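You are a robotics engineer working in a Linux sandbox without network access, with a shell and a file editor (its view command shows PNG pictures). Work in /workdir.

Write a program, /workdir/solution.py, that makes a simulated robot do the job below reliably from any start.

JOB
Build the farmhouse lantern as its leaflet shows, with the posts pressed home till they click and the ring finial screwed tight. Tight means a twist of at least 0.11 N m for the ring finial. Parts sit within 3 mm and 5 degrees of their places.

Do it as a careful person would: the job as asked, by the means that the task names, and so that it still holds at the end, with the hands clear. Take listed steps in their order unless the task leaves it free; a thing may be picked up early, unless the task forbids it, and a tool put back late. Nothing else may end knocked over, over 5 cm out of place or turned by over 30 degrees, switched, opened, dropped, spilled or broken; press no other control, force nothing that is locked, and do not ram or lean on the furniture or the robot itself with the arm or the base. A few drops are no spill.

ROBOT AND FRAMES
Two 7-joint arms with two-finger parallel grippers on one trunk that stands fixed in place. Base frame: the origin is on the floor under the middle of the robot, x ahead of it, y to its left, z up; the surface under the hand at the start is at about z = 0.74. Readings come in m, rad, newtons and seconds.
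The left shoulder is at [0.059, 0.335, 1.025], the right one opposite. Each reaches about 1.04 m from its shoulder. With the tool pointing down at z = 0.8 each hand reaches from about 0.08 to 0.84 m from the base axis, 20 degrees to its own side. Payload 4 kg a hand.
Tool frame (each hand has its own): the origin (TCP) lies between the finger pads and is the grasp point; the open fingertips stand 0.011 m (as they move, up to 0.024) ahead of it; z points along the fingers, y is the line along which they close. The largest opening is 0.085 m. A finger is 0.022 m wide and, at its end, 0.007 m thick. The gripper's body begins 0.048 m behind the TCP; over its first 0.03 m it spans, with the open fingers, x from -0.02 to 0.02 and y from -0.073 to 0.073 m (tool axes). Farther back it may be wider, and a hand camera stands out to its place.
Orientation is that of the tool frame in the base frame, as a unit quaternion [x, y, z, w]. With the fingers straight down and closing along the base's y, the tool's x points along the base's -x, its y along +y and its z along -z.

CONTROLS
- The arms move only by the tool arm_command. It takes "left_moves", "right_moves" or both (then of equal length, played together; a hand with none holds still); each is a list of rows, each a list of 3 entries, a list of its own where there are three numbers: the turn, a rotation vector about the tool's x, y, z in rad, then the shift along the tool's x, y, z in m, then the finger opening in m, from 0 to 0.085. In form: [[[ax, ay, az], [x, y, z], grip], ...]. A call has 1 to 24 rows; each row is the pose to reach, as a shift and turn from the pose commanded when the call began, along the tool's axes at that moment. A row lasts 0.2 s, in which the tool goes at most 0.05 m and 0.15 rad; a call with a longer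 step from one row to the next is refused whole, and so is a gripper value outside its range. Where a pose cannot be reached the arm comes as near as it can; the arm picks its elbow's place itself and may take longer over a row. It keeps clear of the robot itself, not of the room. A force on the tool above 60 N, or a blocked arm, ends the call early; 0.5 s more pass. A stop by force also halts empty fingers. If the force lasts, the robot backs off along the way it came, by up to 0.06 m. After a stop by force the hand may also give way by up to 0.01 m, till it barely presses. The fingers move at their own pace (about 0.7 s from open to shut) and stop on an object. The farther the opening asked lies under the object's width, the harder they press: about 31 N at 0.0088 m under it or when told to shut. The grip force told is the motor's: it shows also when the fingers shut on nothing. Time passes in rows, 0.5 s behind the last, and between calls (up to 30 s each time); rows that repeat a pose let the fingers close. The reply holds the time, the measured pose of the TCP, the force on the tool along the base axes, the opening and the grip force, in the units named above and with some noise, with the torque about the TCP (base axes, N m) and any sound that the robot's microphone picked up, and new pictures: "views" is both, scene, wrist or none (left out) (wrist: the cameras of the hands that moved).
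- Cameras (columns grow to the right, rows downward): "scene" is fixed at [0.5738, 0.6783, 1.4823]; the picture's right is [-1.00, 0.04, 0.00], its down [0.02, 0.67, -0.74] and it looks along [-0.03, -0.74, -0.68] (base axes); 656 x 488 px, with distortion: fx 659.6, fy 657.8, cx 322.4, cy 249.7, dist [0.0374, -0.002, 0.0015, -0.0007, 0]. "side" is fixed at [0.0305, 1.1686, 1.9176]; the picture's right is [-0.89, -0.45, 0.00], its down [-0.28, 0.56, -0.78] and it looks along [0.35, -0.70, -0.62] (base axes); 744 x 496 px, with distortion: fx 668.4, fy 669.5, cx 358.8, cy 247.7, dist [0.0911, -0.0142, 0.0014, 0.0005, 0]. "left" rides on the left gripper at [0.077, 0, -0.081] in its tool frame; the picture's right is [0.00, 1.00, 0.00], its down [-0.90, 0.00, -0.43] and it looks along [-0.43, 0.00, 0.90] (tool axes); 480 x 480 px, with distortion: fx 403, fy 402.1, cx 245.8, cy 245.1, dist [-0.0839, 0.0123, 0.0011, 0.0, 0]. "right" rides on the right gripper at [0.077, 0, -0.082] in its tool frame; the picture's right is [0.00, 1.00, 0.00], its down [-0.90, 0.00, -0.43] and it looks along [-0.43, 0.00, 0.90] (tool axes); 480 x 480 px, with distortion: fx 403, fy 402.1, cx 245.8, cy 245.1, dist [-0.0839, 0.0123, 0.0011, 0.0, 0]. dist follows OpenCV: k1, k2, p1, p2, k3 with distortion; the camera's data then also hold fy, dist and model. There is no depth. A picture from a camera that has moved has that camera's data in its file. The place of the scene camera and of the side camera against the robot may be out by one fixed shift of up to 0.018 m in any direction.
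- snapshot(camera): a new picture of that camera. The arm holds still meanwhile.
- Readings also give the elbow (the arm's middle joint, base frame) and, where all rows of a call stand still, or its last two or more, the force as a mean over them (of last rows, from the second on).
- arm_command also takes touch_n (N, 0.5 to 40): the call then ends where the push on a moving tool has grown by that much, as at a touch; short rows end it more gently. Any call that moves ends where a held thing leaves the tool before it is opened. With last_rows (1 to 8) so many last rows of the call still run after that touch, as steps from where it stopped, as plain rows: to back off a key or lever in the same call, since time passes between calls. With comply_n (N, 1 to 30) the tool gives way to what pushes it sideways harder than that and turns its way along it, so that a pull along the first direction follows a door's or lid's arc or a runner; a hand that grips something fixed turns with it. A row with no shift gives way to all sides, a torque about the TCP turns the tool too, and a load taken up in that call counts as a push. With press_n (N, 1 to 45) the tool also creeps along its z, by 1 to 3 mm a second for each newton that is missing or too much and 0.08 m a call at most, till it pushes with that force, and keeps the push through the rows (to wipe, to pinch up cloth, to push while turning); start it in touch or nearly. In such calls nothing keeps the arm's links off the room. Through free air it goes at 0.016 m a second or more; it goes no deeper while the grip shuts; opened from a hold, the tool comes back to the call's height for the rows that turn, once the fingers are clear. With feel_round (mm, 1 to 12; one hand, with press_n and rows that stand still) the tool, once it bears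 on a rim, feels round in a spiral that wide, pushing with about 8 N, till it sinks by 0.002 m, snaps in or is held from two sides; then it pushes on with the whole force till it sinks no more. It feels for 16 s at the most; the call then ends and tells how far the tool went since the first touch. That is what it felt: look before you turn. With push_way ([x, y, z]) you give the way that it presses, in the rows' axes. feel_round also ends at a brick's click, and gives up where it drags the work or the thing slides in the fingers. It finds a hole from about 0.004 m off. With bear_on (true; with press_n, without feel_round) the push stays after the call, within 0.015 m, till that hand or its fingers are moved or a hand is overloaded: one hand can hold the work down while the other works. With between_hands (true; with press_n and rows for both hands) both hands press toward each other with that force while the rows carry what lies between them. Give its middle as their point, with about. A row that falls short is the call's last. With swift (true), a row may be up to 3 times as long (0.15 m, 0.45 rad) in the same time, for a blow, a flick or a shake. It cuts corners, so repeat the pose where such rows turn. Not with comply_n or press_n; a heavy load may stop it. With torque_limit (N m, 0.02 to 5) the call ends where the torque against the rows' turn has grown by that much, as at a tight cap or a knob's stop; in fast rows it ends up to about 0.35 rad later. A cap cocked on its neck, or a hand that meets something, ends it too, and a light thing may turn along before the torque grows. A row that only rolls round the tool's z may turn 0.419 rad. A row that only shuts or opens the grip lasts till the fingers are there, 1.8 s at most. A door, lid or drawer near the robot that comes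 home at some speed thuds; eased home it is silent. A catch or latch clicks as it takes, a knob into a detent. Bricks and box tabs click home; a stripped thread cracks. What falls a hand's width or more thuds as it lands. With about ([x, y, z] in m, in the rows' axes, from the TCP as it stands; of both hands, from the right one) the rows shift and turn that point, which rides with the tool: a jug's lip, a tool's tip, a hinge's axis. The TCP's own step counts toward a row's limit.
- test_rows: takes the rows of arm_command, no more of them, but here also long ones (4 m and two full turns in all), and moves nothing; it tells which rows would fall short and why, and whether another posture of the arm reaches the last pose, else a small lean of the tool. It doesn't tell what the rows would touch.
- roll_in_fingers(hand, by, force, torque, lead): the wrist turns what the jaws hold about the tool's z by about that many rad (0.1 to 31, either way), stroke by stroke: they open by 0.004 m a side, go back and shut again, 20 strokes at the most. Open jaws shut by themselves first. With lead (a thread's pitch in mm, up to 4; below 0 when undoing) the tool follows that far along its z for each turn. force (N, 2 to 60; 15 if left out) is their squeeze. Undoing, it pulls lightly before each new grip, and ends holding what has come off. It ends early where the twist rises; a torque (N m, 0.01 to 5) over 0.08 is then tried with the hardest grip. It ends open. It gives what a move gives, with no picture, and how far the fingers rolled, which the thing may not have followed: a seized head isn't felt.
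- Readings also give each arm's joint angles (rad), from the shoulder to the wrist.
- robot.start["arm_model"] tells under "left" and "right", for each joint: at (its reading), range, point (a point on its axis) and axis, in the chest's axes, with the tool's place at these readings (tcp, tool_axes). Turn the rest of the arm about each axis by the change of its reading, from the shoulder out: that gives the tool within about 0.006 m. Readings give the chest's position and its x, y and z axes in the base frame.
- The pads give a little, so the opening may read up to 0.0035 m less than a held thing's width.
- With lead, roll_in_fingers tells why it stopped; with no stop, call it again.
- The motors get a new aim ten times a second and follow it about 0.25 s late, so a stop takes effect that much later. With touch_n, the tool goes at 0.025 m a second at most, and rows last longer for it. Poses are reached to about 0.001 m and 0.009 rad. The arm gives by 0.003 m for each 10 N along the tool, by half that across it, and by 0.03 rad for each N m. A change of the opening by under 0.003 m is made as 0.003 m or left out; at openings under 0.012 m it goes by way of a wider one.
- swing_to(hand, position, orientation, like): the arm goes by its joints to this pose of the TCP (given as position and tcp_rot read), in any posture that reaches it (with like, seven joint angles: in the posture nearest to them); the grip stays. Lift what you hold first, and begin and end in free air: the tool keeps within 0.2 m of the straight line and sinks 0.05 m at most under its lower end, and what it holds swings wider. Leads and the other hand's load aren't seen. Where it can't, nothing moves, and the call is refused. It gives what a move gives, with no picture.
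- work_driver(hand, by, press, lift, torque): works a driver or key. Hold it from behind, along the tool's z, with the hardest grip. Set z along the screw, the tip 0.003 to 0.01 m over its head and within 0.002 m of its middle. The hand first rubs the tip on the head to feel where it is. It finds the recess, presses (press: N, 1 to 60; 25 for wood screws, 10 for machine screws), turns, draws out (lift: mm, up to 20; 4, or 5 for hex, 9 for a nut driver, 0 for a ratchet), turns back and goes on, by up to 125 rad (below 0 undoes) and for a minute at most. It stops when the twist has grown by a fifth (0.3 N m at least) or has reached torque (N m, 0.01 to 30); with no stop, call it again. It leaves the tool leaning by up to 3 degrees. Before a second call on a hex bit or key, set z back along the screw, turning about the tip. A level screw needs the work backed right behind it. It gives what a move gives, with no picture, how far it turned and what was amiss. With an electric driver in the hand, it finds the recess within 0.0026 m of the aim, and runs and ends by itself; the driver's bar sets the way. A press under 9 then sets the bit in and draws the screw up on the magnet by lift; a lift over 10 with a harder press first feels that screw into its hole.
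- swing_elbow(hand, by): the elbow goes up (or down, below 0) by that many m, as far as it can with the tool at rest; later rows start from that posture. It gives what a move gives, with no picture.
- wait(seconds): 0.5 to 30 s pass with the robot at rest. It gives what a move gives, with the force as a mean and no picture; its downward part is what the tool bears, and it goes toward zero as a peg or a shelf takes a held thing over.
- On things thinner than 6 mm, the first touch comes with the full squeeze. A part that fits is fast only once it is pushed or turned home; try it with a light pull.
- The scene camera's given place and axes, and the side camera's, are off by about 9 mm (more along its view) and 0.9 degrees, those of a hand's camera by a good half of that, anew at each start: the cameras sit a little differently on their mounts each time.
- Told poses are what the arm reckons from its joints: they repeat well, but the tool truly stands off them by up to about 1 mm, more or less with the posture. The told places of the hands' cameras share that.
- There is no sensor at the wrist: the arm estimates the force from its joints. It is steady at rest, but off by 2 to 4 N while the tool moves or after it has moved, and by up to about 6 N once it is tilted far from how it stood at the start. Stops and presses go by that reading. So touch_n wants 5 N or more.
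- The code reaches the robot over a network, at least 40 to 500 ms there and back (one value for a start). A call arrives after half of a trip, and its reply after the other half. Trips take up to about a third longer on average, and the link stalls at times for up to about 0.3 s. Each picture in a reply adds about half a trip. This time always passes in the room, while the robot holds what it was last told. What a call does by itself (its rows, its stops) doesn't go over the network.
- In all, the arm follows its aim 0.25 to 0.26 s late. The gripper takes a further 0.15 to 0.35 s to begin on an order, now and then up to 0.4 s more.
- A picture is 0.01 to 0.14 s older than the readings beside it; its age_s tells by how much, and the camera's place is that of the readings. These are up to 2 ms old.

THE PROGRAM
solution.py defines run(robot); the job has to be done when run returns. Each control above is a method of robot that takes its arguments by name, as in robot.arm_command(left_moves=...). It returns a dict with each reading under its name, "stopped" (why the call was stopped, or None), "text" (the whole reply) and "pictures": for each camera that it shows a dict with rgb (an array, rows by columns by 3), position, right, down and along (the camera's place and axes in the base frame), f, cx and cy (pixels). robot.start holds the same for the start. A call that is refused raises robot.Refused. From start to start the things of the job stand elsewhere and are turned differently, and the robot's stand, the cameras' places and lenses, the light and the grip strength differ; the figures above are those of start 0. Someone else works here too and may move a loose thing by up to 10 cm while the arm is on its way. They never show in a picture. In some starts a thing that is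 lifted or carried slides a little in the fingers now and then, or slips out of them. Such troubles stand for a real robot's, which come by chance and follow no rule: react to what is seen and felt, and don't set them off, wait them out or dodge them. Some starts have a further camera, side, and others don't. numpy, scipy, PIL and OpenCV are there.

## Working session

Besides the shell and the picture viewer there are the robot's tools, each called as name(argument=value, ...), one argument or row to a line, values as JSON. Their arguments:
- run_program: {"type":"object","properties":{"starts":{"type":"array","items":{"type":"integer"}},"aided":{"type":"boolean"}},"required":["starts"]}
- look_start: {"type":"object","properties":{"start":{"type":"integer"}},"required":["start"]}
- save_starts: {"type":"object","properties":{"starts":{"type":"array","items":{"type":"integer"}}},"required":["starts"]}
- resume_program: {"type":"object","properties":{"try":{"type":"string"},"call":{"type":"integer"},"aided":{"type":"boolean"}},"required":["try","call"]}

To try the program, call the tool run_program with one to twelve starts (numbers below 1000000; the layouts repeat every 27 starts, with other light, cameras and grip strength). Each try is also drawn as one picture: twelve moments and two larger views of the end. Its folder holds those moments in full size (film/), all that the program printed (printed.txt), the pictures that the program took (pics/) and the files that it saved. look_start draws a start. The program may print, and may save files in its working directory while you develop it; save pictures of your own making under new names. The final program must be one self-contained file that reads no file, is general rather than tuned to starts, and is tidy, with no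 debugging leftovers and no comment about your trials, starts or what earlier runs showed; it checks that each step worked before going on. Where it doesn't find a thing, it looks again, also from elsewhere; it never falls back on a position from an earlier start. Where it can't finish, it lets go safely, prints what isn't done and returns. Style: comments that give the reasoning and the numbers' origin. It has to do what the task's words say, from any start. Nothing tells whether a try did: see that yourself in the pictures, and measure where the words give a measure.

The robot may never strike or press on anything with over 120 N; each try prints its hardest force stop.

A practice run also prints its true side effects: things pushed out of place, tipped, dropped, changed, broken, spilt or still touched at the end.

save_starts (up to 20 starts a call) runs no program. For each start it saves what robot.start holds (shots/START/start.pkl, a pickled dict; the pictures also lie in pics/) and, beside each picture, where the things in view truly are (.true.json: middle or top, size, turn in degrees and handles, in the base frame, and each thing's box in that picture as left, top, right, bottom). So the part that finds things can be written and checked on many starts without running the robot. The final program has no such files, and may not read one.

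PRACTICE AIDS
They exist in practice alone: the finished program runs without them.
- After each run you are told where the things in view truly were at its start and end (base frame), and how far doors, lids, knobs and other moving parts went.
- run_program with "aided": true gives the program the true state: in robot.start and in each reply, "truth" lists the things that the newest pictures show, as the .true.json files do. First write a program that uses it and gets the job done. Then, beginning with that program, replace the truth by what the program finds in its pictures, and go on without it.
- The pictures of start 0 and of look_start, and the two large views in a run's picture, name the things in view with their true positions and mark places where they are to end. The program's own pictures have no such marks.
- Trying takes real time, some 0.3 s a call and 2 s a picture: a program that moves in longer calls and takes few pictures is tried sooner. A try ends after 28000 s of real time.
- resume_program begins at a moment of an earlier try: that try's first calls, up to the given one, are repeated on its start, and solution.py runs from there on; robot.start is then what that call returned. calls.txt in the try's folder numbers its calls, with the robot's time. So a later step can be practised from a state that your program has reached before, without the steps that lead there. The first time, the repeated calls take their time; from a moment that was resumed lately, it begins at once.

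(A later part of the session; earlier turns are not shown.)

```bash
cd /workdir && wc -l src/*.py && cat build.sh && cat dev/force.py
```

```text
   305 src/a_geom.py
   243 src/b_view.py
   281 src/c_parts.py
   334 src/d_arm.py
   178 src/e_find.py
   356 src/f_scene.py
   262 src/g_plan.py
   156 src/h_align.py
   445 src/i_work.py
   345 src/j_job.py
  2905 total
#!/bin/bash
# build.sh [dev [extra files]]: joins the modules into solution.py
cd /workdir
cat src/[a-z]_*.py > tmp/new.py
if [ "$1" = dev ]; then shift; cat dev/wrap.py "$@" >> tmp/new.py; fi
python3 -m py_compile tmp/new.py && cp tmp/new.py solution.py && wc -l solution.py


# ---- development only: lets chosen parts fall on their way, to exercise the recovery ----
_travel = Worker.travel
def _dropping(self, hand, tool, joints, make_room=True):
    if 'rng' not in _STATE:
        _STATE['rng'] = rng = np.random.default_rng(int(self.first_views[0].image.sum()) % 1000003)
        kinds = [HOLDER, WREATH, CANDLE, POST, PANEL, FRAME, ROOF, DISC, FINIAL]
        _STATE['drops'] = {k: int(rng.integers(4)) if k in (POST, PANEL) else 0 for k in kinds if rng.random() < 0.4}
        print('     drops', {k.name: n for k, n in _STATE['drops'].items()})
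    part, rng = hand.load, _STATE['rng']
    if part and _STATE['drops'].get(part.kind) == len(self.scene.fitted(part.kind)):
        del _STATE['drops'][part.kind]
        self.get_clear(hand)
        route = self.space(hand).route(hand.joints, joints)
        f = rng.random()
        if route:
            q = hand.joints + f * (route[0] - hand.joints)
            hand.swing_to(hand.forward(q)[1][0], q)
        where = part.middle
        hand.load = None
        hand.grip(min(part.width + 0.03, WIDE_OPEN))
        hand.grip(0.0)
        hand.load = part
        raise Mishap(f"FORCED DROP of the {part.kind.name} at {f:.2f} {np.round(where, 3)}")
    return _travel(self, hand, tool, joints, make_room)
Worker.travel = _dropping
```

```bash
cd /workdir && cat src/g_plan.py
```

```text
# ------------------------------------------------------------------------------------------
# Choosing ways and grasps
# ------------------------------------------------------------------------------------------

CLEAR = 25 * MM   # swings begin and end this far from everything: the arm's model is good to 6 mm


class Way:
    """A straight way from a tight place into the clear, and the least gap of the hand along it."""

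    def __init__(self, tools, joints, gap):
        self.tools, self.joints, self.gap = tools, joints, gap


class Space:
    """The room as one hand finds it, with a given opening and perhaps a load (solids, and their
    pose in the tool's frame)."""

    LEVERS = np.array([1.0, 1.0, 0.75, 0.75, 0.45, 0.45, 0.15])   # how far a joint's radian moves things

    def __init__(self, hand, room, opening, load=None):
        self.hand, self.room, self.solids, self.load = hand, room, hand_solids(opening), load

    def gaps(self, tool, places, enough=CLEAR):
        """The gap of the robot's own parts, and that of the load too. The arm keeps 15 mm more."""
        arm = self.room.distances(self.hand.balls(places, tool)).min() - self.hand.GIRTH - 15 * MM
        own = self.room.gap(self.solids, tool, min(arm, enough))
        return own, self.room.gap(self.load.solids, tool @ self.load.T, own) if self.load else own

    def gap(self, tool, joints):
        return self.gaps(tool, self.hand.forward(joints)[0][0])[1]

    def way_out(self, tool, joints, direction, pivot=None, least=0.0, worst=0.0):
        """The way along a direction till all is clear, at least so far. None if the arm can't
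        follow it or the hand's gap falls under worst."""
        steps = np.arange(0, 0.3, 8 * MM)[:, None] * direction
        tools = np.array([shift(step) @ tool for step in steps])
        tools = self.hand.eased(tools, steps + (tool[:3, 3] if pivot is None else pivot), 25 * DEG)
        tightest = CLEAR
        for k, T in enumerate(tools):
            joints = self.hand.following(T, joints)
            if joints is None:
                return None
            own, both = self.gaps(T, self.hand.forward(joints)[0][0])
            tightest = min(tightest, own)
            if tightest < worst:
                return None
            if both >= CLEAR and norm(steps[k]) >= least:
                return Way(list(tools[:k + 1]), joints, tightest)
        return None

    def free(self, start, goal, margin):
        """Whether a swing is clear, and direct enough for swing_to to make it as one."""
        places, tools = self.hand.forward(np.linspace(start, goal, int(np.abs(goal - start) @ self.LEVERS / 0.01) + 2))
        path = tools[:, :3, 3]
        chord = path[-1] - path[0]
        nearest = path[0] + np.clip((path - path[0]) @ chord / (chord @ chord + 1e-9), 0, 1)[:, None] * chord
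        if norm(path - nearest).max() > 0.16 or path[:, 2].min() < min(path[0, 2], path[-1, 2]) - 0.035:
            return False
        # Nothing on the hand moves faster than the corners of a box round it and its load.
        corners = np.einsum("nij,kj->nki", tools[:, :3, :3], box(0.1, 0.1, -0.3, 0.15)) + path[:, None]
        gone = np.r_[0, np.cumsum(norm(np.diff(corners, axis=0)).max(1))]
        k = 0
        while k < len(tools):
            gap = self.gaps(tools[k], places[k], 0.07)[1]
            if gap < margin:
                return False
            k = max(k + 1, np.searchsorted(gone, gone[k] + gap - margin + 6 * MM) - 1)
        return True

    def route(self, start, goal):
        """The postures to swing through, by way of raised and drawn-in ones where need be, or None."""
        first, last = (self.gap(self.hand.forward(q)[1][0], q) for q in (start, goal))
        if last < 14 * MM:
            return None
        margin = min(15 * MM, first - 5 * MM, last - 5 * MM)
        if self.free(start, goal, margin):
            return [goal]
        ends = np.array([start, (start + goal) / 2, goal])
        lifts = [(0, -up, 0, bend, 0, 0, 0) for up, bend in ((0, 0), (0.15, 0.08), (0.35, 0.1), (0.6, 0.2), (0.5, 0.5))]
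        chance = np.random.default_rng(0).normal((0, -0.3, 0, 0.2, 0, 0, 0), (0.2, 0.15, 0.1, 0.2, 0.2, 0.3, 0.2), (8, 7))
        vias = [self.hand.parked, *(ends[:, None] + np.vstack([lifts, chance])).reshape(-1, 7)]
        for q, tool in zip(ends, self.hand.forward(ends)[1]):
            moved = [shift(-back, 0, up) @ tool for back, up in ((0, 0.06), (0, 0.12), (0, 0.2), (0.15, 0.1), (0.2, 0.2))]
            vias += [self.hand.following(self.hand.eased(T, T[:3, 3], 30 * DEG), q) for T in moved]
        vias = np.array([q for q in vias if q is not None])
        # swing_to finds no way to a straight wrist, nor to an arm that is folded up against the trunk.
        vias[:, 5], vias[:, 3] = np.copysign(np.maximum(np.abs(vias[:, 5]), 0.5), vias[:, 5]), vias[:, 3].clip(0.3, 2.1)
        stops = [start, goal] + [q for q, tool in zip(vias, self.hand.forward(vias)[1])
                                 if (np.abs(q) < self.hand.limits - 0.05).all() and self.gap(tool, q) >= CLEAR
                                 and all(np.abs(q - shunned).max() > 0.2 for shunned in self.hand.shunned)]

        def effort(i, j):
            return (i != j) * (1 + np.abs(stops[i] - stops[j]).max())

        queue, reached = [(0.0, 0.0, [0])], set()
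        while queue:
            _, spent, path = heapq.heappop(queue)
            here = path[-1]
            if here in reached or (here and not self.free(stops[path[-2]], stops[here], margin)):
                continue
            if here == 1:
                return [stops[k] for k in path[1:]]
            reached.add(here)
            for k in set(range(len(stops))) - reached:
                heapq.heappush(queue, (spent + effort(here, k) + effort(k, 1), spent + effort(here, k), path + [k]))
        return None


class Stance:
    """A hand at a part: the part's pose T (turned to suit the grasp), the opening of the empty
    fingers, the way back along them, and the way up with the part."""

    def __init__(self, T, opening, back, up, cost):
        self.T, self.opening, self.back, self.up, self.cost = T, opening, back, up, cost


class Site:
    """A place where a hand is to take or leave a part, which is to go straight up or down for so far."""

    SLACKS = ((10 * MM, 0.0), (6 * MM, 0.3), (3.5 * MM, 1.0))   # between pad and part, and the cost of so little

    def __init__(self, hand, kind, grasps, T, straight, bodies, cant=1):
        self.hand, self.kind, self.grasps, self.poses = hand, kind, grasps, T @ kind.spins
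        self.without, self.within = Room(bodies), Room(bodies + [Body(kind.shape.solids, T)])
        self.pivot = apply(T, kind.feet.mean(0))
        self.tools = self.poses[None] @ np.array([grasp.T for grasp in grasps])[:, None]
        ways = np.stack([self.tools, raised(self.tools, straight)], 2)
        leant = hand.eased(ways, self.pivot + np.outer([0, straight], Z), cant * kind.cant)
        joints, strains = hand.postures(leant.reshape(-1, 2, 4, 4))
        self.joints = joints[:, 0].reshape(len(grasps), -1, 7)
        self.strains = strains.reshape(len(grasps), -1) + 2 * np.abs(leant - ways).max((2, 3, 4)) / DEG
        self.chosen = {}

    def appraise(self, g, s):
        grasp, tool, joints = self.grasps[g], self.tools[g, s], self.joints[g, s]
        load = Body(self.kind.shape.solids, inv(grasp.T))
        # One miss may be chance; two in one place mean that something unknown is in the way.
        misses = sum(np.less(apart(tool, miss), (15 * MM, 20 * DEG)).all() for miss in self.hand.misses)
        if misses >= 2 or Space(self.hand, self.without, grasp.width).gap(tool, joints) < 0.8 * MM:
            return None
        options = []
        for slack, cost in self.SLACKS:
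            opening = min(grasp.width + 2 * slack, WIDE_OPEN)
            gap = Space(self.hand, self.within, opening).gap(tool, joints)
            options += [(cost + tightness(gap), opening)] * bool(gap > 0.8 * MM)
        for cost, opening in sorted(options):
            back = Space(self.hand, self.within, opening).way_out(tool, joints, -tool[:3, 2], least=70 * MM, worst=0.8 * MM)
            if back:
                up = Space(self.hand, self.without, grasp.width, load).way_out(tool, joints, Z, self.pivot, worst=0.8 * MM)
                return up and Stance(self.poses[s], opening, back, up, self.strains[g, s] + cost + tightness(up.gap))
        return None

    def best(self, g):
        """A good stance for a grasp. None costs less than its strain, which ends the search."""
        if g not in self.chosen:
            best = None
            for tried, s in enumerate(np.argsort(self.strains[g])):
                if self.strains[g, s] >= (best.cost - 0.1 * tried if best else np.inf):
                    break
                stance = self.appraise(g, s)
                if stance and (best is None or stance.cost < best.cost):
                    best = stance
            self.chosen[g] = best
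        return self.chosen[g]


def tightness(gap):
    """Poses of parts are good to about 1 mm, so gaps begin to matter at 4 mm."""
    return (max(4 * MM - gap, 0) / (2 * MM)) ** 2


class Plan:
    """Which hand takes which part how, and how it leaves it."""

    def __init__(self, hand, part, grasp, take, leave):
        self.hand, self.part, self.grasp, self.take, self.leave = hand, part, grasp, take, leave


def crossing(scene, hand, part):
    """A hand that reaches across the lantern is in the other's way."""
    return 2.0 * ((part.T[1, 3] - scene.base.T[1, 3]) * hand.side < -0.08)


def best_plan(scene, hands, parts, grasps, goals, straight):
    """The cheapest plan to bring one of these parts to one of these poses, or None."""
    kind, choices = parts[0].kind, []
    for hand in hands:
        ends = [Site(hand, kind, grasps, goal, straight, scene.obstacles(*parts[:len(parts) == 1])) for goal in goals]
        for part in parts:
            origin = Site(hand, kind, grasps, part.T, 20 * MM, scene.obstacles(part))
            choices += [(crossing(scene, hand, part) + grasp.cost, origin.strains[g].min() + end.strains[g].min(), g, part, origin, end)
                        for end in ends for g, grasp in enumerate(grasps)]
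    best, least = None, np.inf
    for cost, strain, g, part, origin, end in sorted(choices, key=lambda choice: choice[0] + choice[1]):
        if cost + strain >= least - 0.2:
            break
        take = origin.best(g)
        leave = take and end.best(g)
        if leave and cost + take.cost + leave.cost < least:
            best, least = Plan(origin.hand, part, grasps[g], take, leave), cost + take.cost + leave.cost
    return best


def held_plan(scene, hand, goals, straight):
    """The cheapest plan to leave what a hand holds, as it holds it, at one of these poses, or None.
    With no other grip to choose, the part may lean twice as far as usual."""
    part = hand.load
    grasp = Grasp(inv(part.local), part.width, 0.0)
    stances = [Site(hand, part.kind, [grasp], goal, straight, scene.obstacles(part), cant=2).best(0) for goal in goals]
    leave = min(filter(None, stances), key=lambda stance: stance.cost, default=None)
    return leave and Plan(hand, part, grasp, None, leave)


def meetings(hands, grips, middle):
    """Poses of a part at which both hands, in these grips, reach it at ease from their own sides,
    with the joint angles of both. Low ones come first, since a fall from there does less harm."""
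    left, right = grips if hands[0].side > 0 else grips[::-1]
    facing = swing(left[:3, 2] - right[:3, 2], -Y) @ shift(-middle)
    places = [(x, y, z) for x in (0.42, 0.52) for y in (-0.2, 0, 0.2) for z in (0.92, 1.02, 1.12)]
    poses = np.array([shift(place) @ turn(Y * roll * DEG) @ facing for place in places for roll in range(0, 360, 30)])
    (one, strain), (two, other_strain) = (hand.postures((poses @ grip)[:, None]) for hand, grip in zip(hands, grips))
    costs = strain + other_strain + 8 * poses[:, 2, 3]
    return [(poses[k], one[k, 0], two[k, 0]) for k in np.argsort(costs)[:40] if np.isfinite(costs[k])]


def handover_plans(scene, hands, part, goal, straight):
    """Two plans, in which one hand lifts a fallen part and the other takes it over; or None."""
    kind, bodies, pairs = part.kind, scene.obstacles(part), []

    def stances(hand, grasps, T, height):
        site = Site(hand, kind, grasps, T, height, bodies)
        found = [(grasp, site.best(g)) for g, grasp in enumerate(grasps) if grasp.cost < 4.1]
        return sorted(((grasp.cost + stance.cost, grasp, stance) for grasp, stance in found if stance), key=lambda f: f[0])

    for both in (hands, hands[::-1]):
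        firsts = stances(both[0], kind.lifts, part.T, 20 * MM)[:12]
        seconds = stances(both[1], kind.grasps, goal, straight)[:8] if firsts else []
        pairs += [(a[0] + b[0], both, a, b, spin) for a in firsts for b in seconds for spin in kind.spins[::1 if kind.turns else 3]]
    for _, (giver, taker), (_, first, take), (_, second, leave), spin in sorted(pairs, key=lambda pair: pair[0]):
        grips = first.T, spin @ second.T
        shut = first.width, second.width
        open_ = [min(width + 14 * MM, WIDE_OPEN) for width in shut]
        if any(Room([Body(hand_solids(a), grips[0])]).gap(hand_solids(b), grips[1], CLEAR) < 4 * MM
               for a, b in (shut, (shut[0], open_[1]), (open_[0], shut[1]))):
            continue
        for T, *joints in meetings((giver, taker), grips, kind.shape.middle):
            tools, held = [T @ grip for grip in grips], Body(kind.shape.solids, T)
            if Space(giver, Room(bodies), shut[0], Body(held.solids, inv(grips[0]))).gap(tools[0], joints[0]) < CLEAR:
                continue

            def way(k, hand, other, padding, worst):
                room = Room(bodies + [held] + other.limbs(joints[1 - k], tools[1 - k], shut[1 - k], padding))
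                return Space(hand, room, open_[k]).way_out(tools[k], joints[k], -tools[k][:3, 2], least=70 * MM, worst=worst)

            back = way(0, giver, taker, 0.0, 2 * MM) and way(1, taker, giver, 0.0, 2 * MM) and way(1, taker, giver, 20 * MM, -np.inf)
            if back:
                return (Plan(giver, part, first, take, Stance(T, open_[0], None, Way(tools[:1], joints[0], CLEAR), 0.0)),
                        Plan(taker, part, second, Stance(T @ spin, open_[1], back, None, 0.0), leave))
    return None
```

```bash
cd /workdir && cat src/i_work.py
```

```text
# ------------------------------------------------------------------------------------------
# Getting about, looking round, taking and leaving parts
# ------------------------------------------------------------------------------------------

TOUCH = 6   # N; the force estimate wanders by up to 4 N in a move


class Worker:
    """Both hands and what they know of the table."""

    def __init__(self, robot):
        self.line = Robot(robot)
        self.hands = self.left, self.right = self.line.hands
        self.scene = Scene(table_height=0.74)
        self.glimpses = []   # close views in which a part wasn't where it was thought to be
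        self.first_views = [hand.view(hand.lens) for hand in self.hands]

    # -- moving --

    def space(self, hand, others=None, opening=None):
        """The room of a hand. others stands for the other arm, if that is not to be taken as it is."""
        load = hand.load and Body(hand.load.kind.shape.solids, hand.load.local)
        bodies = self.scene.obstacles(hand.load) + (hand.other.bodies(20 * MM) if others is None else others)
        return Space(hand, Room(bodies), hand.opening if opening is None else opening, load)

    def get_clear(self, hand):
        """Draw a hand out of a tight place: straight up with a load, else as best it goes."""
        space = self.space(hand, hand.other.bodies())
        if space.gap(hand.T, hand.joints) > CLEAR - 5 * MM:
            return
        back = -hand.T[:3, 2]
        pivot = apply(hand.load.T, hand.load.kind.feet.mean(0)) if hand.load else None
        ways = [space.way_out(hand.T, hand.joints, direction, pivot, worst=-np.inf)
                for direction in ([Z] if hand.load else [back, Z, unit(back + Z)])]
        way = max(filter(None, ways), key=lambda way: way.gap, default=None)
        hand.play(way.tools[1:] if way else [raised(hand.T, k * 10 * MM) for k in range(1, 9)])

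    def travel(self, hand, tool, joints, make_room=True):
        """Bring a hand to a pose in the clear, parking the other one if that is in the way."""
        for attempt in range(4):
            self.get_clear(hand)
            route = self.space(hand).route(hand.joints, joints)
            if make_room and (route is None or attempt == 2):
                self.park(hand.other)
                route = self.space(hand).route(hand.joints, joints)
            if route is None:
                break
            if len(route) == 1 and np.abs(joints - hand.joints).max() < 0.25:
                hand.glide(tool)
            else:
                all(hand.swing_to(T, via) for T, via in zip([*hand.forward(route)[1][:-1], tool], route))
            if np.less(apart(hand.T, tool), (8 * MM, 3 * DEG)).all():
                return
        raise NoWay(f"the {hand.name} hand has no clear way")

    def park(self, hand):
        if not hand.is_parked:
            self.travel(hand, hand.forward(hand.parked)[1][0], hand.parked, make_room=False)

    def reach_in(self, tools, costs, opening, favourite):
        """Lower the empty fingers of the hand that can do it best to one of these poses. Returns that hand."""
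        choices = [(cost + (hand is not favourite), tool, joints, hand) for hand in self.hands
                   for cost, tool, joints in self.reachable(hand, tools, costs)]
        for _, tool, joints, hand in sorted(choices, key=lambda choice: choice[0]):
            way = self.space(hand, [], opening).way_out(tool, joints, Z, worst=0.5 * MM)
            if way:
                self.get_clear(hand)
                hand.grip(opening)
                if self.space(hand, opening=opening).way_out(tool, joints, Z, worst=way.gap - 0.1 * MM) is None:
                    self.park(hand.other)
                self.travel(hand, way.tools[-1], way.joints)
                if hand.glide(tool, step=4 * MM, touch_n=TOUCH):
                    raise Mishap("the fingers met something on their way down")
                return hand
        raise Mishap("no hand reaches there")

    @staticmethod
    def reachable(hand, tools, costs):
        """Those of the poses that a hand reaches, with their joint angles and whole cost, cheapest first."""
        joints, strains = hand.postures(np.array(tools)[:, None])
        costs = strains + costs + 0.15 * np.abs(joints[:, 0] - hand.joints).max(1)
        return [(costs[k], tools[k], joints[k, 0]) for k in np.argsort(costs) if np.isfinite(costs[k])]

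    # -- looking round --

    def see(self, target, distance=0.45, yaw=0, lean=25, hand=None):
        """A view of a point from about this side, by default with the free hand on its side; [] if there is none."""
        hand = hand or (self.left if target[1] > self.scene.board[1, 3] + 0.05 else self.right)
        hand = hand.other if hand.load else hand
        changes = np.array([(d, y, n) for d in (0, 1, 2) for y in (-2, -1, 0, 1, 2) for n in (-1, 0, 1, 2)])
        tools = [hand.aimed(target, distance + 0.05 * d, (yaw + 20 * y) * DEG, (lean + 10 * n) * DEG) for d, y, n in changes]
        space = self.space(hand, others=[], opening=WIDE_OPEN)
        clear = (choice for choice in self.reachable(hand, tools, (changes ** 2).sum(1)) if space.gap(*choice[1:]) >= CLEAR)
        for _, tool, joints in islice(clear, 0, 12, 4):
            if self.post(hand, tool, joints):
                return [hand.look()]
        return []

    def post(self, hand, tool, joints, make_room=True):
        """Bring a free hand to a place from which it is to look. False if it can't get there."""
        self.get_clear(hand)
        hand.grip(WIDE_OPEN)
        try:
            self.travel(hand, tool, joints, make_room)
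        except NoWay:
            return False
        return True

    def sweeps(self, near=None):
        """Views of the table, a few at a time, each lot from other sides than the last. The cameras
        take in 0.5 m from a height of 0.45 m."""
        if near is not None:
            yield self.see(np.array([*near[:2], self.scene.board[2, 3]]), 0.4)
        for x, yaw, lean in ((0, 0, 25), (-0.12, 40, 35), (0.08, -40, 45)):
            yield sum((self.see(apply(self.scene.board, (x, y, 0)), 0.45, yaw, lean) for y in (-0.32, -0.05, 0.25)), [])

    def survey(self):
        """Find the base, calibrate the cameras on it, and find the other parts."""
        scene = self.scene
        views = list(self.first_views)
        scene.parts, scene.base = [], None
        for wide in self.sweeps():
            if found := scene.seek(BASE, wide, scene.LIKELY):
                break
        else:
            raise Mishap("the base is not to be seen")
        scene.base = Part(BASE, found[0])
        scene.parts.append(scene.base)
        for hand in self.hands[::-1]:
            for yaw, lean in ((-70, 55), (20, 10)):
                views += self.see(scene.base.T[:3, 3], 0.33, hand.side * yaw, lean, hand)
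        if scene.calibrate(wide + views) < 0.5:
            raise Mishap("the views of the base disagree")
        scene.find_board(wide + views)
        scene.take_stock(wide)
        self.search()

    def search(self, views=(), near=None):
        """Look for the missing parts, from more and more sides. Meanwhile the hands keep high."""
        scene, views, sweeps = self.scene, list(views), self.sweeps(near)
        while scene.missing() and (lot := next(sweeps, None)) is not None:
            views += lot
            for part in scene.loose():
                if any(scene.gone(part, view) for view in lot):
                    scene.parts.remove(part)
            scene.take_stock(views, fallen=True)
        scene.take_stock(views, [scene.POSSIBLE], fallen=True)
        scene.wary = False

    def find_lantern(self):
        """Look at the lantern from two sides and follow it, if it has been moved. Returns the views."""
        scene = self.scene
        target = scene.base.T[:3, 3] + 0.05 * Z
        views = self.see(target, 0.4, -50, 50) + self.see(target, 0.4, 50, 50)
        if not (scene.follow_lantern(views) or scene.follow_lantern(views + self.see(target, 0.55, 0, 15))):
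            raise Mishap("the lantern is not to be seen")
        return views

    def strike(self, part):
        """Strike a part from the scene, to be looked for again."""
        self.scene.last_seen = part.middle
        self.scene.parts.remove(part)
        if part.host in self.hands:
            part.host.load = None

    def lose(self, part, why):
        """Give up a try at a part. Unless it is held, where it lies is now in doubt."""
        if part.host not in self.hands:
            self.strike(part)
        raise Mishap(why)

    def check_on(self, part, *views):
        """Bring a loose part's pose up to date, and make sure that the others in view lie as they did."""
        scene, kind = self.scene, part.kind
        T, edges, _ = scene.refine_askew(kind, part.T, views, [part], spread=2.5 * MM)
        if edges < 0.3 or edges < 0.55 and verdict(scene.scans(views, kind, part), kind.shape, T)[0] < 0.5:
            self.glimpses = list(views)
            self.lose(part, f"the {kind.name} is no longer where it was")
        if kind is PANEL and tilt_of(T) < 10 * DEG:
            # The hand sees it edge-on, so the fit wanders along the slot, in which it has no play.
            T = T @ shift(-(inv(part.T) @ T)[1, 3] * Y)
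        part.local = T
        if kind.marks and tilt_of(T) > 30 * DEG:
            part.proof += scene.way_round(part, views)
            if part.proof < 0:
                part.local, part.proof = kind.upended(T), -part.proof
        for other in scene.loose():
            if other is not part and any(scene.gone(other, view) for view in views):
                self.lose(other, f"the {other.kind.name} is no longer where it was")

    def examine(self, part):
        """Look closely at a part that has turned up again: from above, and at the end that faces the robot."""
        along = wrap(heading(part.T[:3, 2]), np.pi) / DEG * (tilt_of(part.T) > 30 * DEG)
        if views := self.see(part.middle, 0.22) + self.see(part.middle, 0.22, along, 60):
            self.check_on(part, *views)

    # -- taking --

    def approach(self, plan):
        self.get_clear(plan.hand)
        plan.hand.grip(plan.take.opening)
        self.travel(plan.hand, plan.take.back.tools[-1], plan.take.back.joints, make_room=plan.part.host not in self.hands)

    def close_on(self, plan, look):
        """Close in on a part and shut the fingers, looking again on the way, since someone may move it."""
        hand, part, grasp = plan.hand, plan.part, plan.grasp

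        def square():
            return part.kind.nearest(part.T, plan.take.T) @ grasp.T

        def miss(why):
            hand.shunned.append(hand.joints)
            hand.misses.append(square())
            hand.grip(plan.take.opening)
            self.lose(part, f"the fingers {why} the {part.kind.name}")

        for back in (42 * MM, 0, 0):
            look()
            tool = hand.eased(backed(square(), back), part.T[:3, 3], part.kind.cant)
            if apart(hand.T, tool)[0] > 1 * MM and hand.glide(tool, step=5 * MM, touch_n=TOUCH + 2):
                break
        # Round a flat part the fingertips come within 1 mm of the board, and may touch it.
        if back or apart(hand.T, tool)[0] > 2.2 * MM:
            miss("met something on the way to")
        hand.grip(0.0)
        if not grasp.width - 3.5 * MM < hand.opening < grasp.width + 3 * MM:
            miss("didn't shut on")
        # The pads have centred and squared the part; along them it stays where it was.
        off = to_six(inv(hand.T) @ square())
        part.host, part.local, part.width = hand, from_six(off * [0, 1, 0, 1, 0, 1]) @ inv(grasp.T), hand.opening
        hand.load = part

    def take(self, plan):
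        part = plan.part

        def look():
            self.check_on(part, plan.hand.look())
            if apart(part.kind.nearest(part.T, plan.take.T), plan.take.T)[1] > 9 * DEG:
                raise Askew(f"the {part.kind.name} lies otherwise than it seemed from afar")

        self.close_on(plan, look)
        self.get_clear(plan.hand)

    def hand_over(self, first, second, seat):
        """Lift a part with one hand and pass it to the other."""
        giver, part = first.hand, first.part

        def look():
            part.local = self.gauge_held(part, seat, [giver.look(), giver.other.look()]).grip

        self.approach(first)
        self.take(first)
        self.park(second.hand)
        self.travel(giver, first.leave.up.tools[-1], first.leave.up.joints)
        self.approach(second)
        self.close_on(second, look)
        giver.load = None
        giver.grip(first.leave.opening)
        giver.glide(backed(giver.T, 70 * MM), step=8 * MM)
        self.park(giver)

    def aside_plan(self, part):
        """A plan to put a part on a bare spot of the board, upright if a hand can manage that."""
        scene, kind = self.scene, part.kind
        for side in sorted((-0.22, 0.0, 0.22), key=lambda side: abs(side - part.T[1, 3] + scene.board[1, 3])):
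            spots = [spot for view in self.see(apply(scene.board, (-0.03, side, 0))) for spot in scene.bare_spots(view)]
            for poses in kind.on_board:
                goals = [scene.resting(kind, shift(spot) @ T @ shift(-kind.shape.middle)) for spot in spots for T in poses]
                plan = held_plan(scene, part.host, goals, 10 * MM) if part.host else best_plan(scene, self.hands, [part], kind.lifts, goals, 10 * MM)
                if plan:
                    return plan
        raise NoWay(f"the {kind.name} can't be put on a bare spot")

    def move_aside(self, part):
        """Put a part, held or not, on a bare spot of the board."""
        plan = self.aside_plan(part)
        hand = plan.hand
        if not part.host:
            self.approach(plan)
            self.take(plan)
        self.travel(hand, plan.leave.up.tools[-1], plan.leave.up.joints)
        down = plan.leave.T @ inv(part.local)
        if not hand.glide(raised(down, 4 * MM), step=2.5 * MM, touch_n=TOUCH):
            hand.glide(raised(down, -2 * MM), step=1 * MM, touch_n=TOUCH)
        self.let_go(hand, plan.leave.opening)
        part.local = plan.leave.T
        self.check_on(part, hand.look())

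    # -- setting in --

    def viewpoint(self, plan, seat, ways):
        """Where the free hand sees best how the part meets its seat, out of the way of these moves."""
        hand, observer, kind = plan.hand, plan.hand.other, seat.kind
        passing = [body for way in ways for T in way.tools[::6] + way.tools[-1:]
                   for body in hand.limbs(way.joints, T, plan.leave.opening, 20 * MM)]
        passing += [Body(kind.shape.solids, T @ inv(plan.grasp.T)) for T in plan.leave.up.tools[::5]]
        passing += [Body(ROLLING_HAND, plan.leave.up.tools[0], 20 * MM)] * (plan.part.host is self.scene.base)
        space = self.space(observer, passing, WIDE_OPEN)
        over = raised(plan.leave.T, kind.entry - kind.early + 3 * MM)
        target, held = apply(over, kind.feet.mean(0)), over @ plan.grasp.T
        screens = hand.limbs(plan.leave.up.joints, held, plan.grasp.width)
        own = View(hand.lens, [held, hand.mount], [Body(finger_solids(int(plan.grasp.width / MM)), held)])
        gauge = Gauge(self.scene, seat, plan.part, (held, inv(plan.grasp.T)))
        tools = [observer.aimed(target, distance, yaw * DEG, lean * DEG)
                 for distance in (0.2, 0.27, 0.35) for yaw in range(-120, 121, 20) for lean in (55, 75, 95)]
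        best, least = None, np.inf
        for cost, tool, joints in self.reachable(observer, [observer.T] + tools, np.r_[-0.5, np.zeros(len(tools))]):
            if cost < min(least - 2, 6) and space.gap(tool, joints) >= CLEAR:
                side = View(observer.lens, [tool, observer.mount], screens + [Body(finger_solids(85), tool)])
                cost += gauge.doubt([own, side]) / (0.03 * MM) + gauge.doubt([side]) / (0.6 * MM)
                if cost < least:
                    best, least = (tool, joints), cost
        return best

    def watch(self, plan, seat, ways):
        """Post the free hand beside the seat, or park it if it can't stand anywhere there."""
        observer = plan.hand.other
        for _ in range(3):
            viewpoint = self.viewpoint(plan, seat, ways)
            if viewpoint and (apart(viewpoint[0], observer.T)[0] < 2 * MM or self.post(observer, *viewpoint, make_room=False)):
                return
            if viewpoint:
                observer.shunned.append(viewpoint[1])
        self.park(observer)

    def gauge_held(self, part, seat, views):
        """Measure how a held part sits in the fingers. True fits agree by 0.55 to 1, false ones by
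        less. Most parts stay as they were taken, so a fit that has slid must be clearly better;
        only the finial rolls readily, which takes its foot a long way."""
        corners, far = part.kind.shape.corners, (20 if part.kind is FINIAL else 2.5) * MM

        def gauge(grip, reach):
            return Gauge(self.scene, seat, part, (views[0].chain[0], grip)).measure(views, reach)

        def merit(fitted):
            slide = norm(apply(fitted.grip, corners) - apply(part.local, corners)).max()
            return fitted.agreement - 0.4 * (1 - fitted.agreement) * ramp(slide, far / 2, far)

        best = max(gauge(part.local, 2.5), gauge(part.local, 7), key=merit)
        if best.agreement < 0.9:
            slid = max((gauge(grip, 4) for grip in slid_grips(views, part, part.local, 5)), key=merit)
            if merit(slid) > merit(best) + 0.02:
                best = gauge(slid.grip, 3)
        if best.agreement < 0.35:
            raise Mishap(f"the {part.kind.name} isn't in the fingers as it was")
        return best

    def align(self, part, seat):
        """Measure a held part against its seat."""
        views, before = [part.host.look(), part.host.other.look()], self.scene.base.T
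        gauge = self.gauge_held(part, seat, views)
        if gauge.lantern < 0.75 and self.scene.follow_lantern(views):
            gauge = self.gauge_held(part, seat, views)
        if gauge.lantern < 0.55 or apart(before, self.scene.base.T)[0] > 15 * MM:
            raise Mishap("the lantern is no longer where it was")
        gauge.adopt()

    def holding(self, part, seat, height):
        """The tool pose that holds a part so high over its seat."""
        goal = raised(seat.home(part.T), height)
        return part.host.eased(goal @ inv(part.local), apply(goal, part.kind.feet.mean(0)), 20 * DEG)

    def height(self, part, seat):
        return seat.error(part.T)[2, 3]

    def lower(self, part, seat, end):
        """Move a held part along its seat's axis. True if it touched something."""
        start = self.height(part, seat)
        heights = np.linspace(start, end, int(abs(start - end) / (5 * MM)) + 2)[1:]
        return part.host.glide(*[self.holding(part, seat, height) for height in heights], touch_n=TOUCH)

    def seated(self, part, seat, entries):
        """Whether a held part is nearer to its seat than to the rim. After a touch the hand gives way by
        up to 2 mm. The finial has only 1.1 mm to go, so if it ends alike time and again, that is its seat."""
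        kind = part.kind
        leeway = 0.3 * MM * max(entries - 1, 0) * (kind is FINIAL)
        return self.height(part, seat) < kind.early + min(0.55 * (kind.entry - kind.early), 4.2 * MM) + leeway

    def sink(self, part, seat, aside):
        """Lower a part from just over the rim till it touches: slowly past the rim and onto the seat.
        Arm and pads give by 1 mm for each newton, so the way goes on for 6 mm and more beyond either.
        It is one call, since a touch counts from the call's start."""
        kind = part.kind
        past = kind.entry - 6 * MM
        heights = np.r_[np.linspace(kind.entry + 0.5 * MM, past, 6), np.arange(past, 3 * MM, -20 * MM)[1:], np.arange(min(3 * MM, past), -9 * MM, -1.5 * MM)]
        heights = np.unique(heights.clip(kind.early or None, np.inf))[::-1]
        part.host.play([shift(aside * (height >= past)) @ self.holding(part, seat, height) for height in heights], touch_n=TOUCH)

    def insert(self, part, seat):
        """Each entry meets the rim with its own chance error, so a second one mostly goes in where the
        first didn't; they spiral outward, since the measure itself may be 1.5 mm off. The part may
        slide in the fingers at a touch, so only a new measure tells whether it is in."""
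        hand, over, clicks = part.host, part.kind.entry + 4 * MM, self.line.clicks
        hand.glide(self.holding(part, seat, self.height(part, seat)), step=5 * MM)
        self.lower(part, seat, over)
        for attempt in range(10):
            self.align(part, seat)
            if self.seated(part, seat, attempt) or self.line.clicks > clicks:
                return
            if self.height(part, seat) < over - 3 * MM:
                self.lower(part, seat, over)
            aside = 0.55 * MM * np.sqrt(attempt) * level(2.4 * attempt + yaw_of(seat.T))
            hand.glide(shift(aside) @ self.holding(part, seat, over - 2 * MM), step=2 * MM)
            self.sink(part, seat, aside)
        if not seat.holds(part.T):
            raise Mishap(f"the {part.kind.name} doesn't go in")

    def let_go(self, hand, opening):
        """Open, and draw back along the fingers."""
        hand.load.pass_to(None)
        hand.load = None
        hand.grip(opening)
        self.get_clear(hand)

    def gauge_free(self, part, seat, views, bar=0.4):
        """Measure a part that stands at or near its seat. False if it isn't there."""
        def merit(gauge):
            """The edges of an empty seat can look like the part's, but then it is sunk into it, or lacks its colour."""
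            T = product(gauge.chains[part])
            return gauge.agreement * (seat.error(T)[2, 3] > -4.5 * MM and self.scene.coloured(part, T, views))

        def measure():
            gauges = [Gauge(self.scene, seat, part, near=part.T).measure(views, 2.5)]
            for T in seat.guesses(part.T):
                gauges.append(Gauge(self.scene, seat, part, near=T).measure(views, 6))
                # False fits agree by 0.5 at most; the more guesses have failed, the less is asked.
                if max(gauge.agreement for gauge in gauges) > 0.67 - 0.01 * len(gauges):
                    break
            return max(gauges, key=merit)

        best = measure()
        if best.lantern < 0.75 and self.scene.follow_lantern(views):
            best = measure()
        found = merit(best) > bar
        if found:
            best.adopt()
        return found

    def count_in(self, part, seat):
        """From now on a part that sits right goes with the base."""
        T = part.T
        part.host, part.anchor, part.place = self.scene.base, seat.anchor, inv(seat.anchor.T) @ seat.home(T)
        part.settle(T)
```

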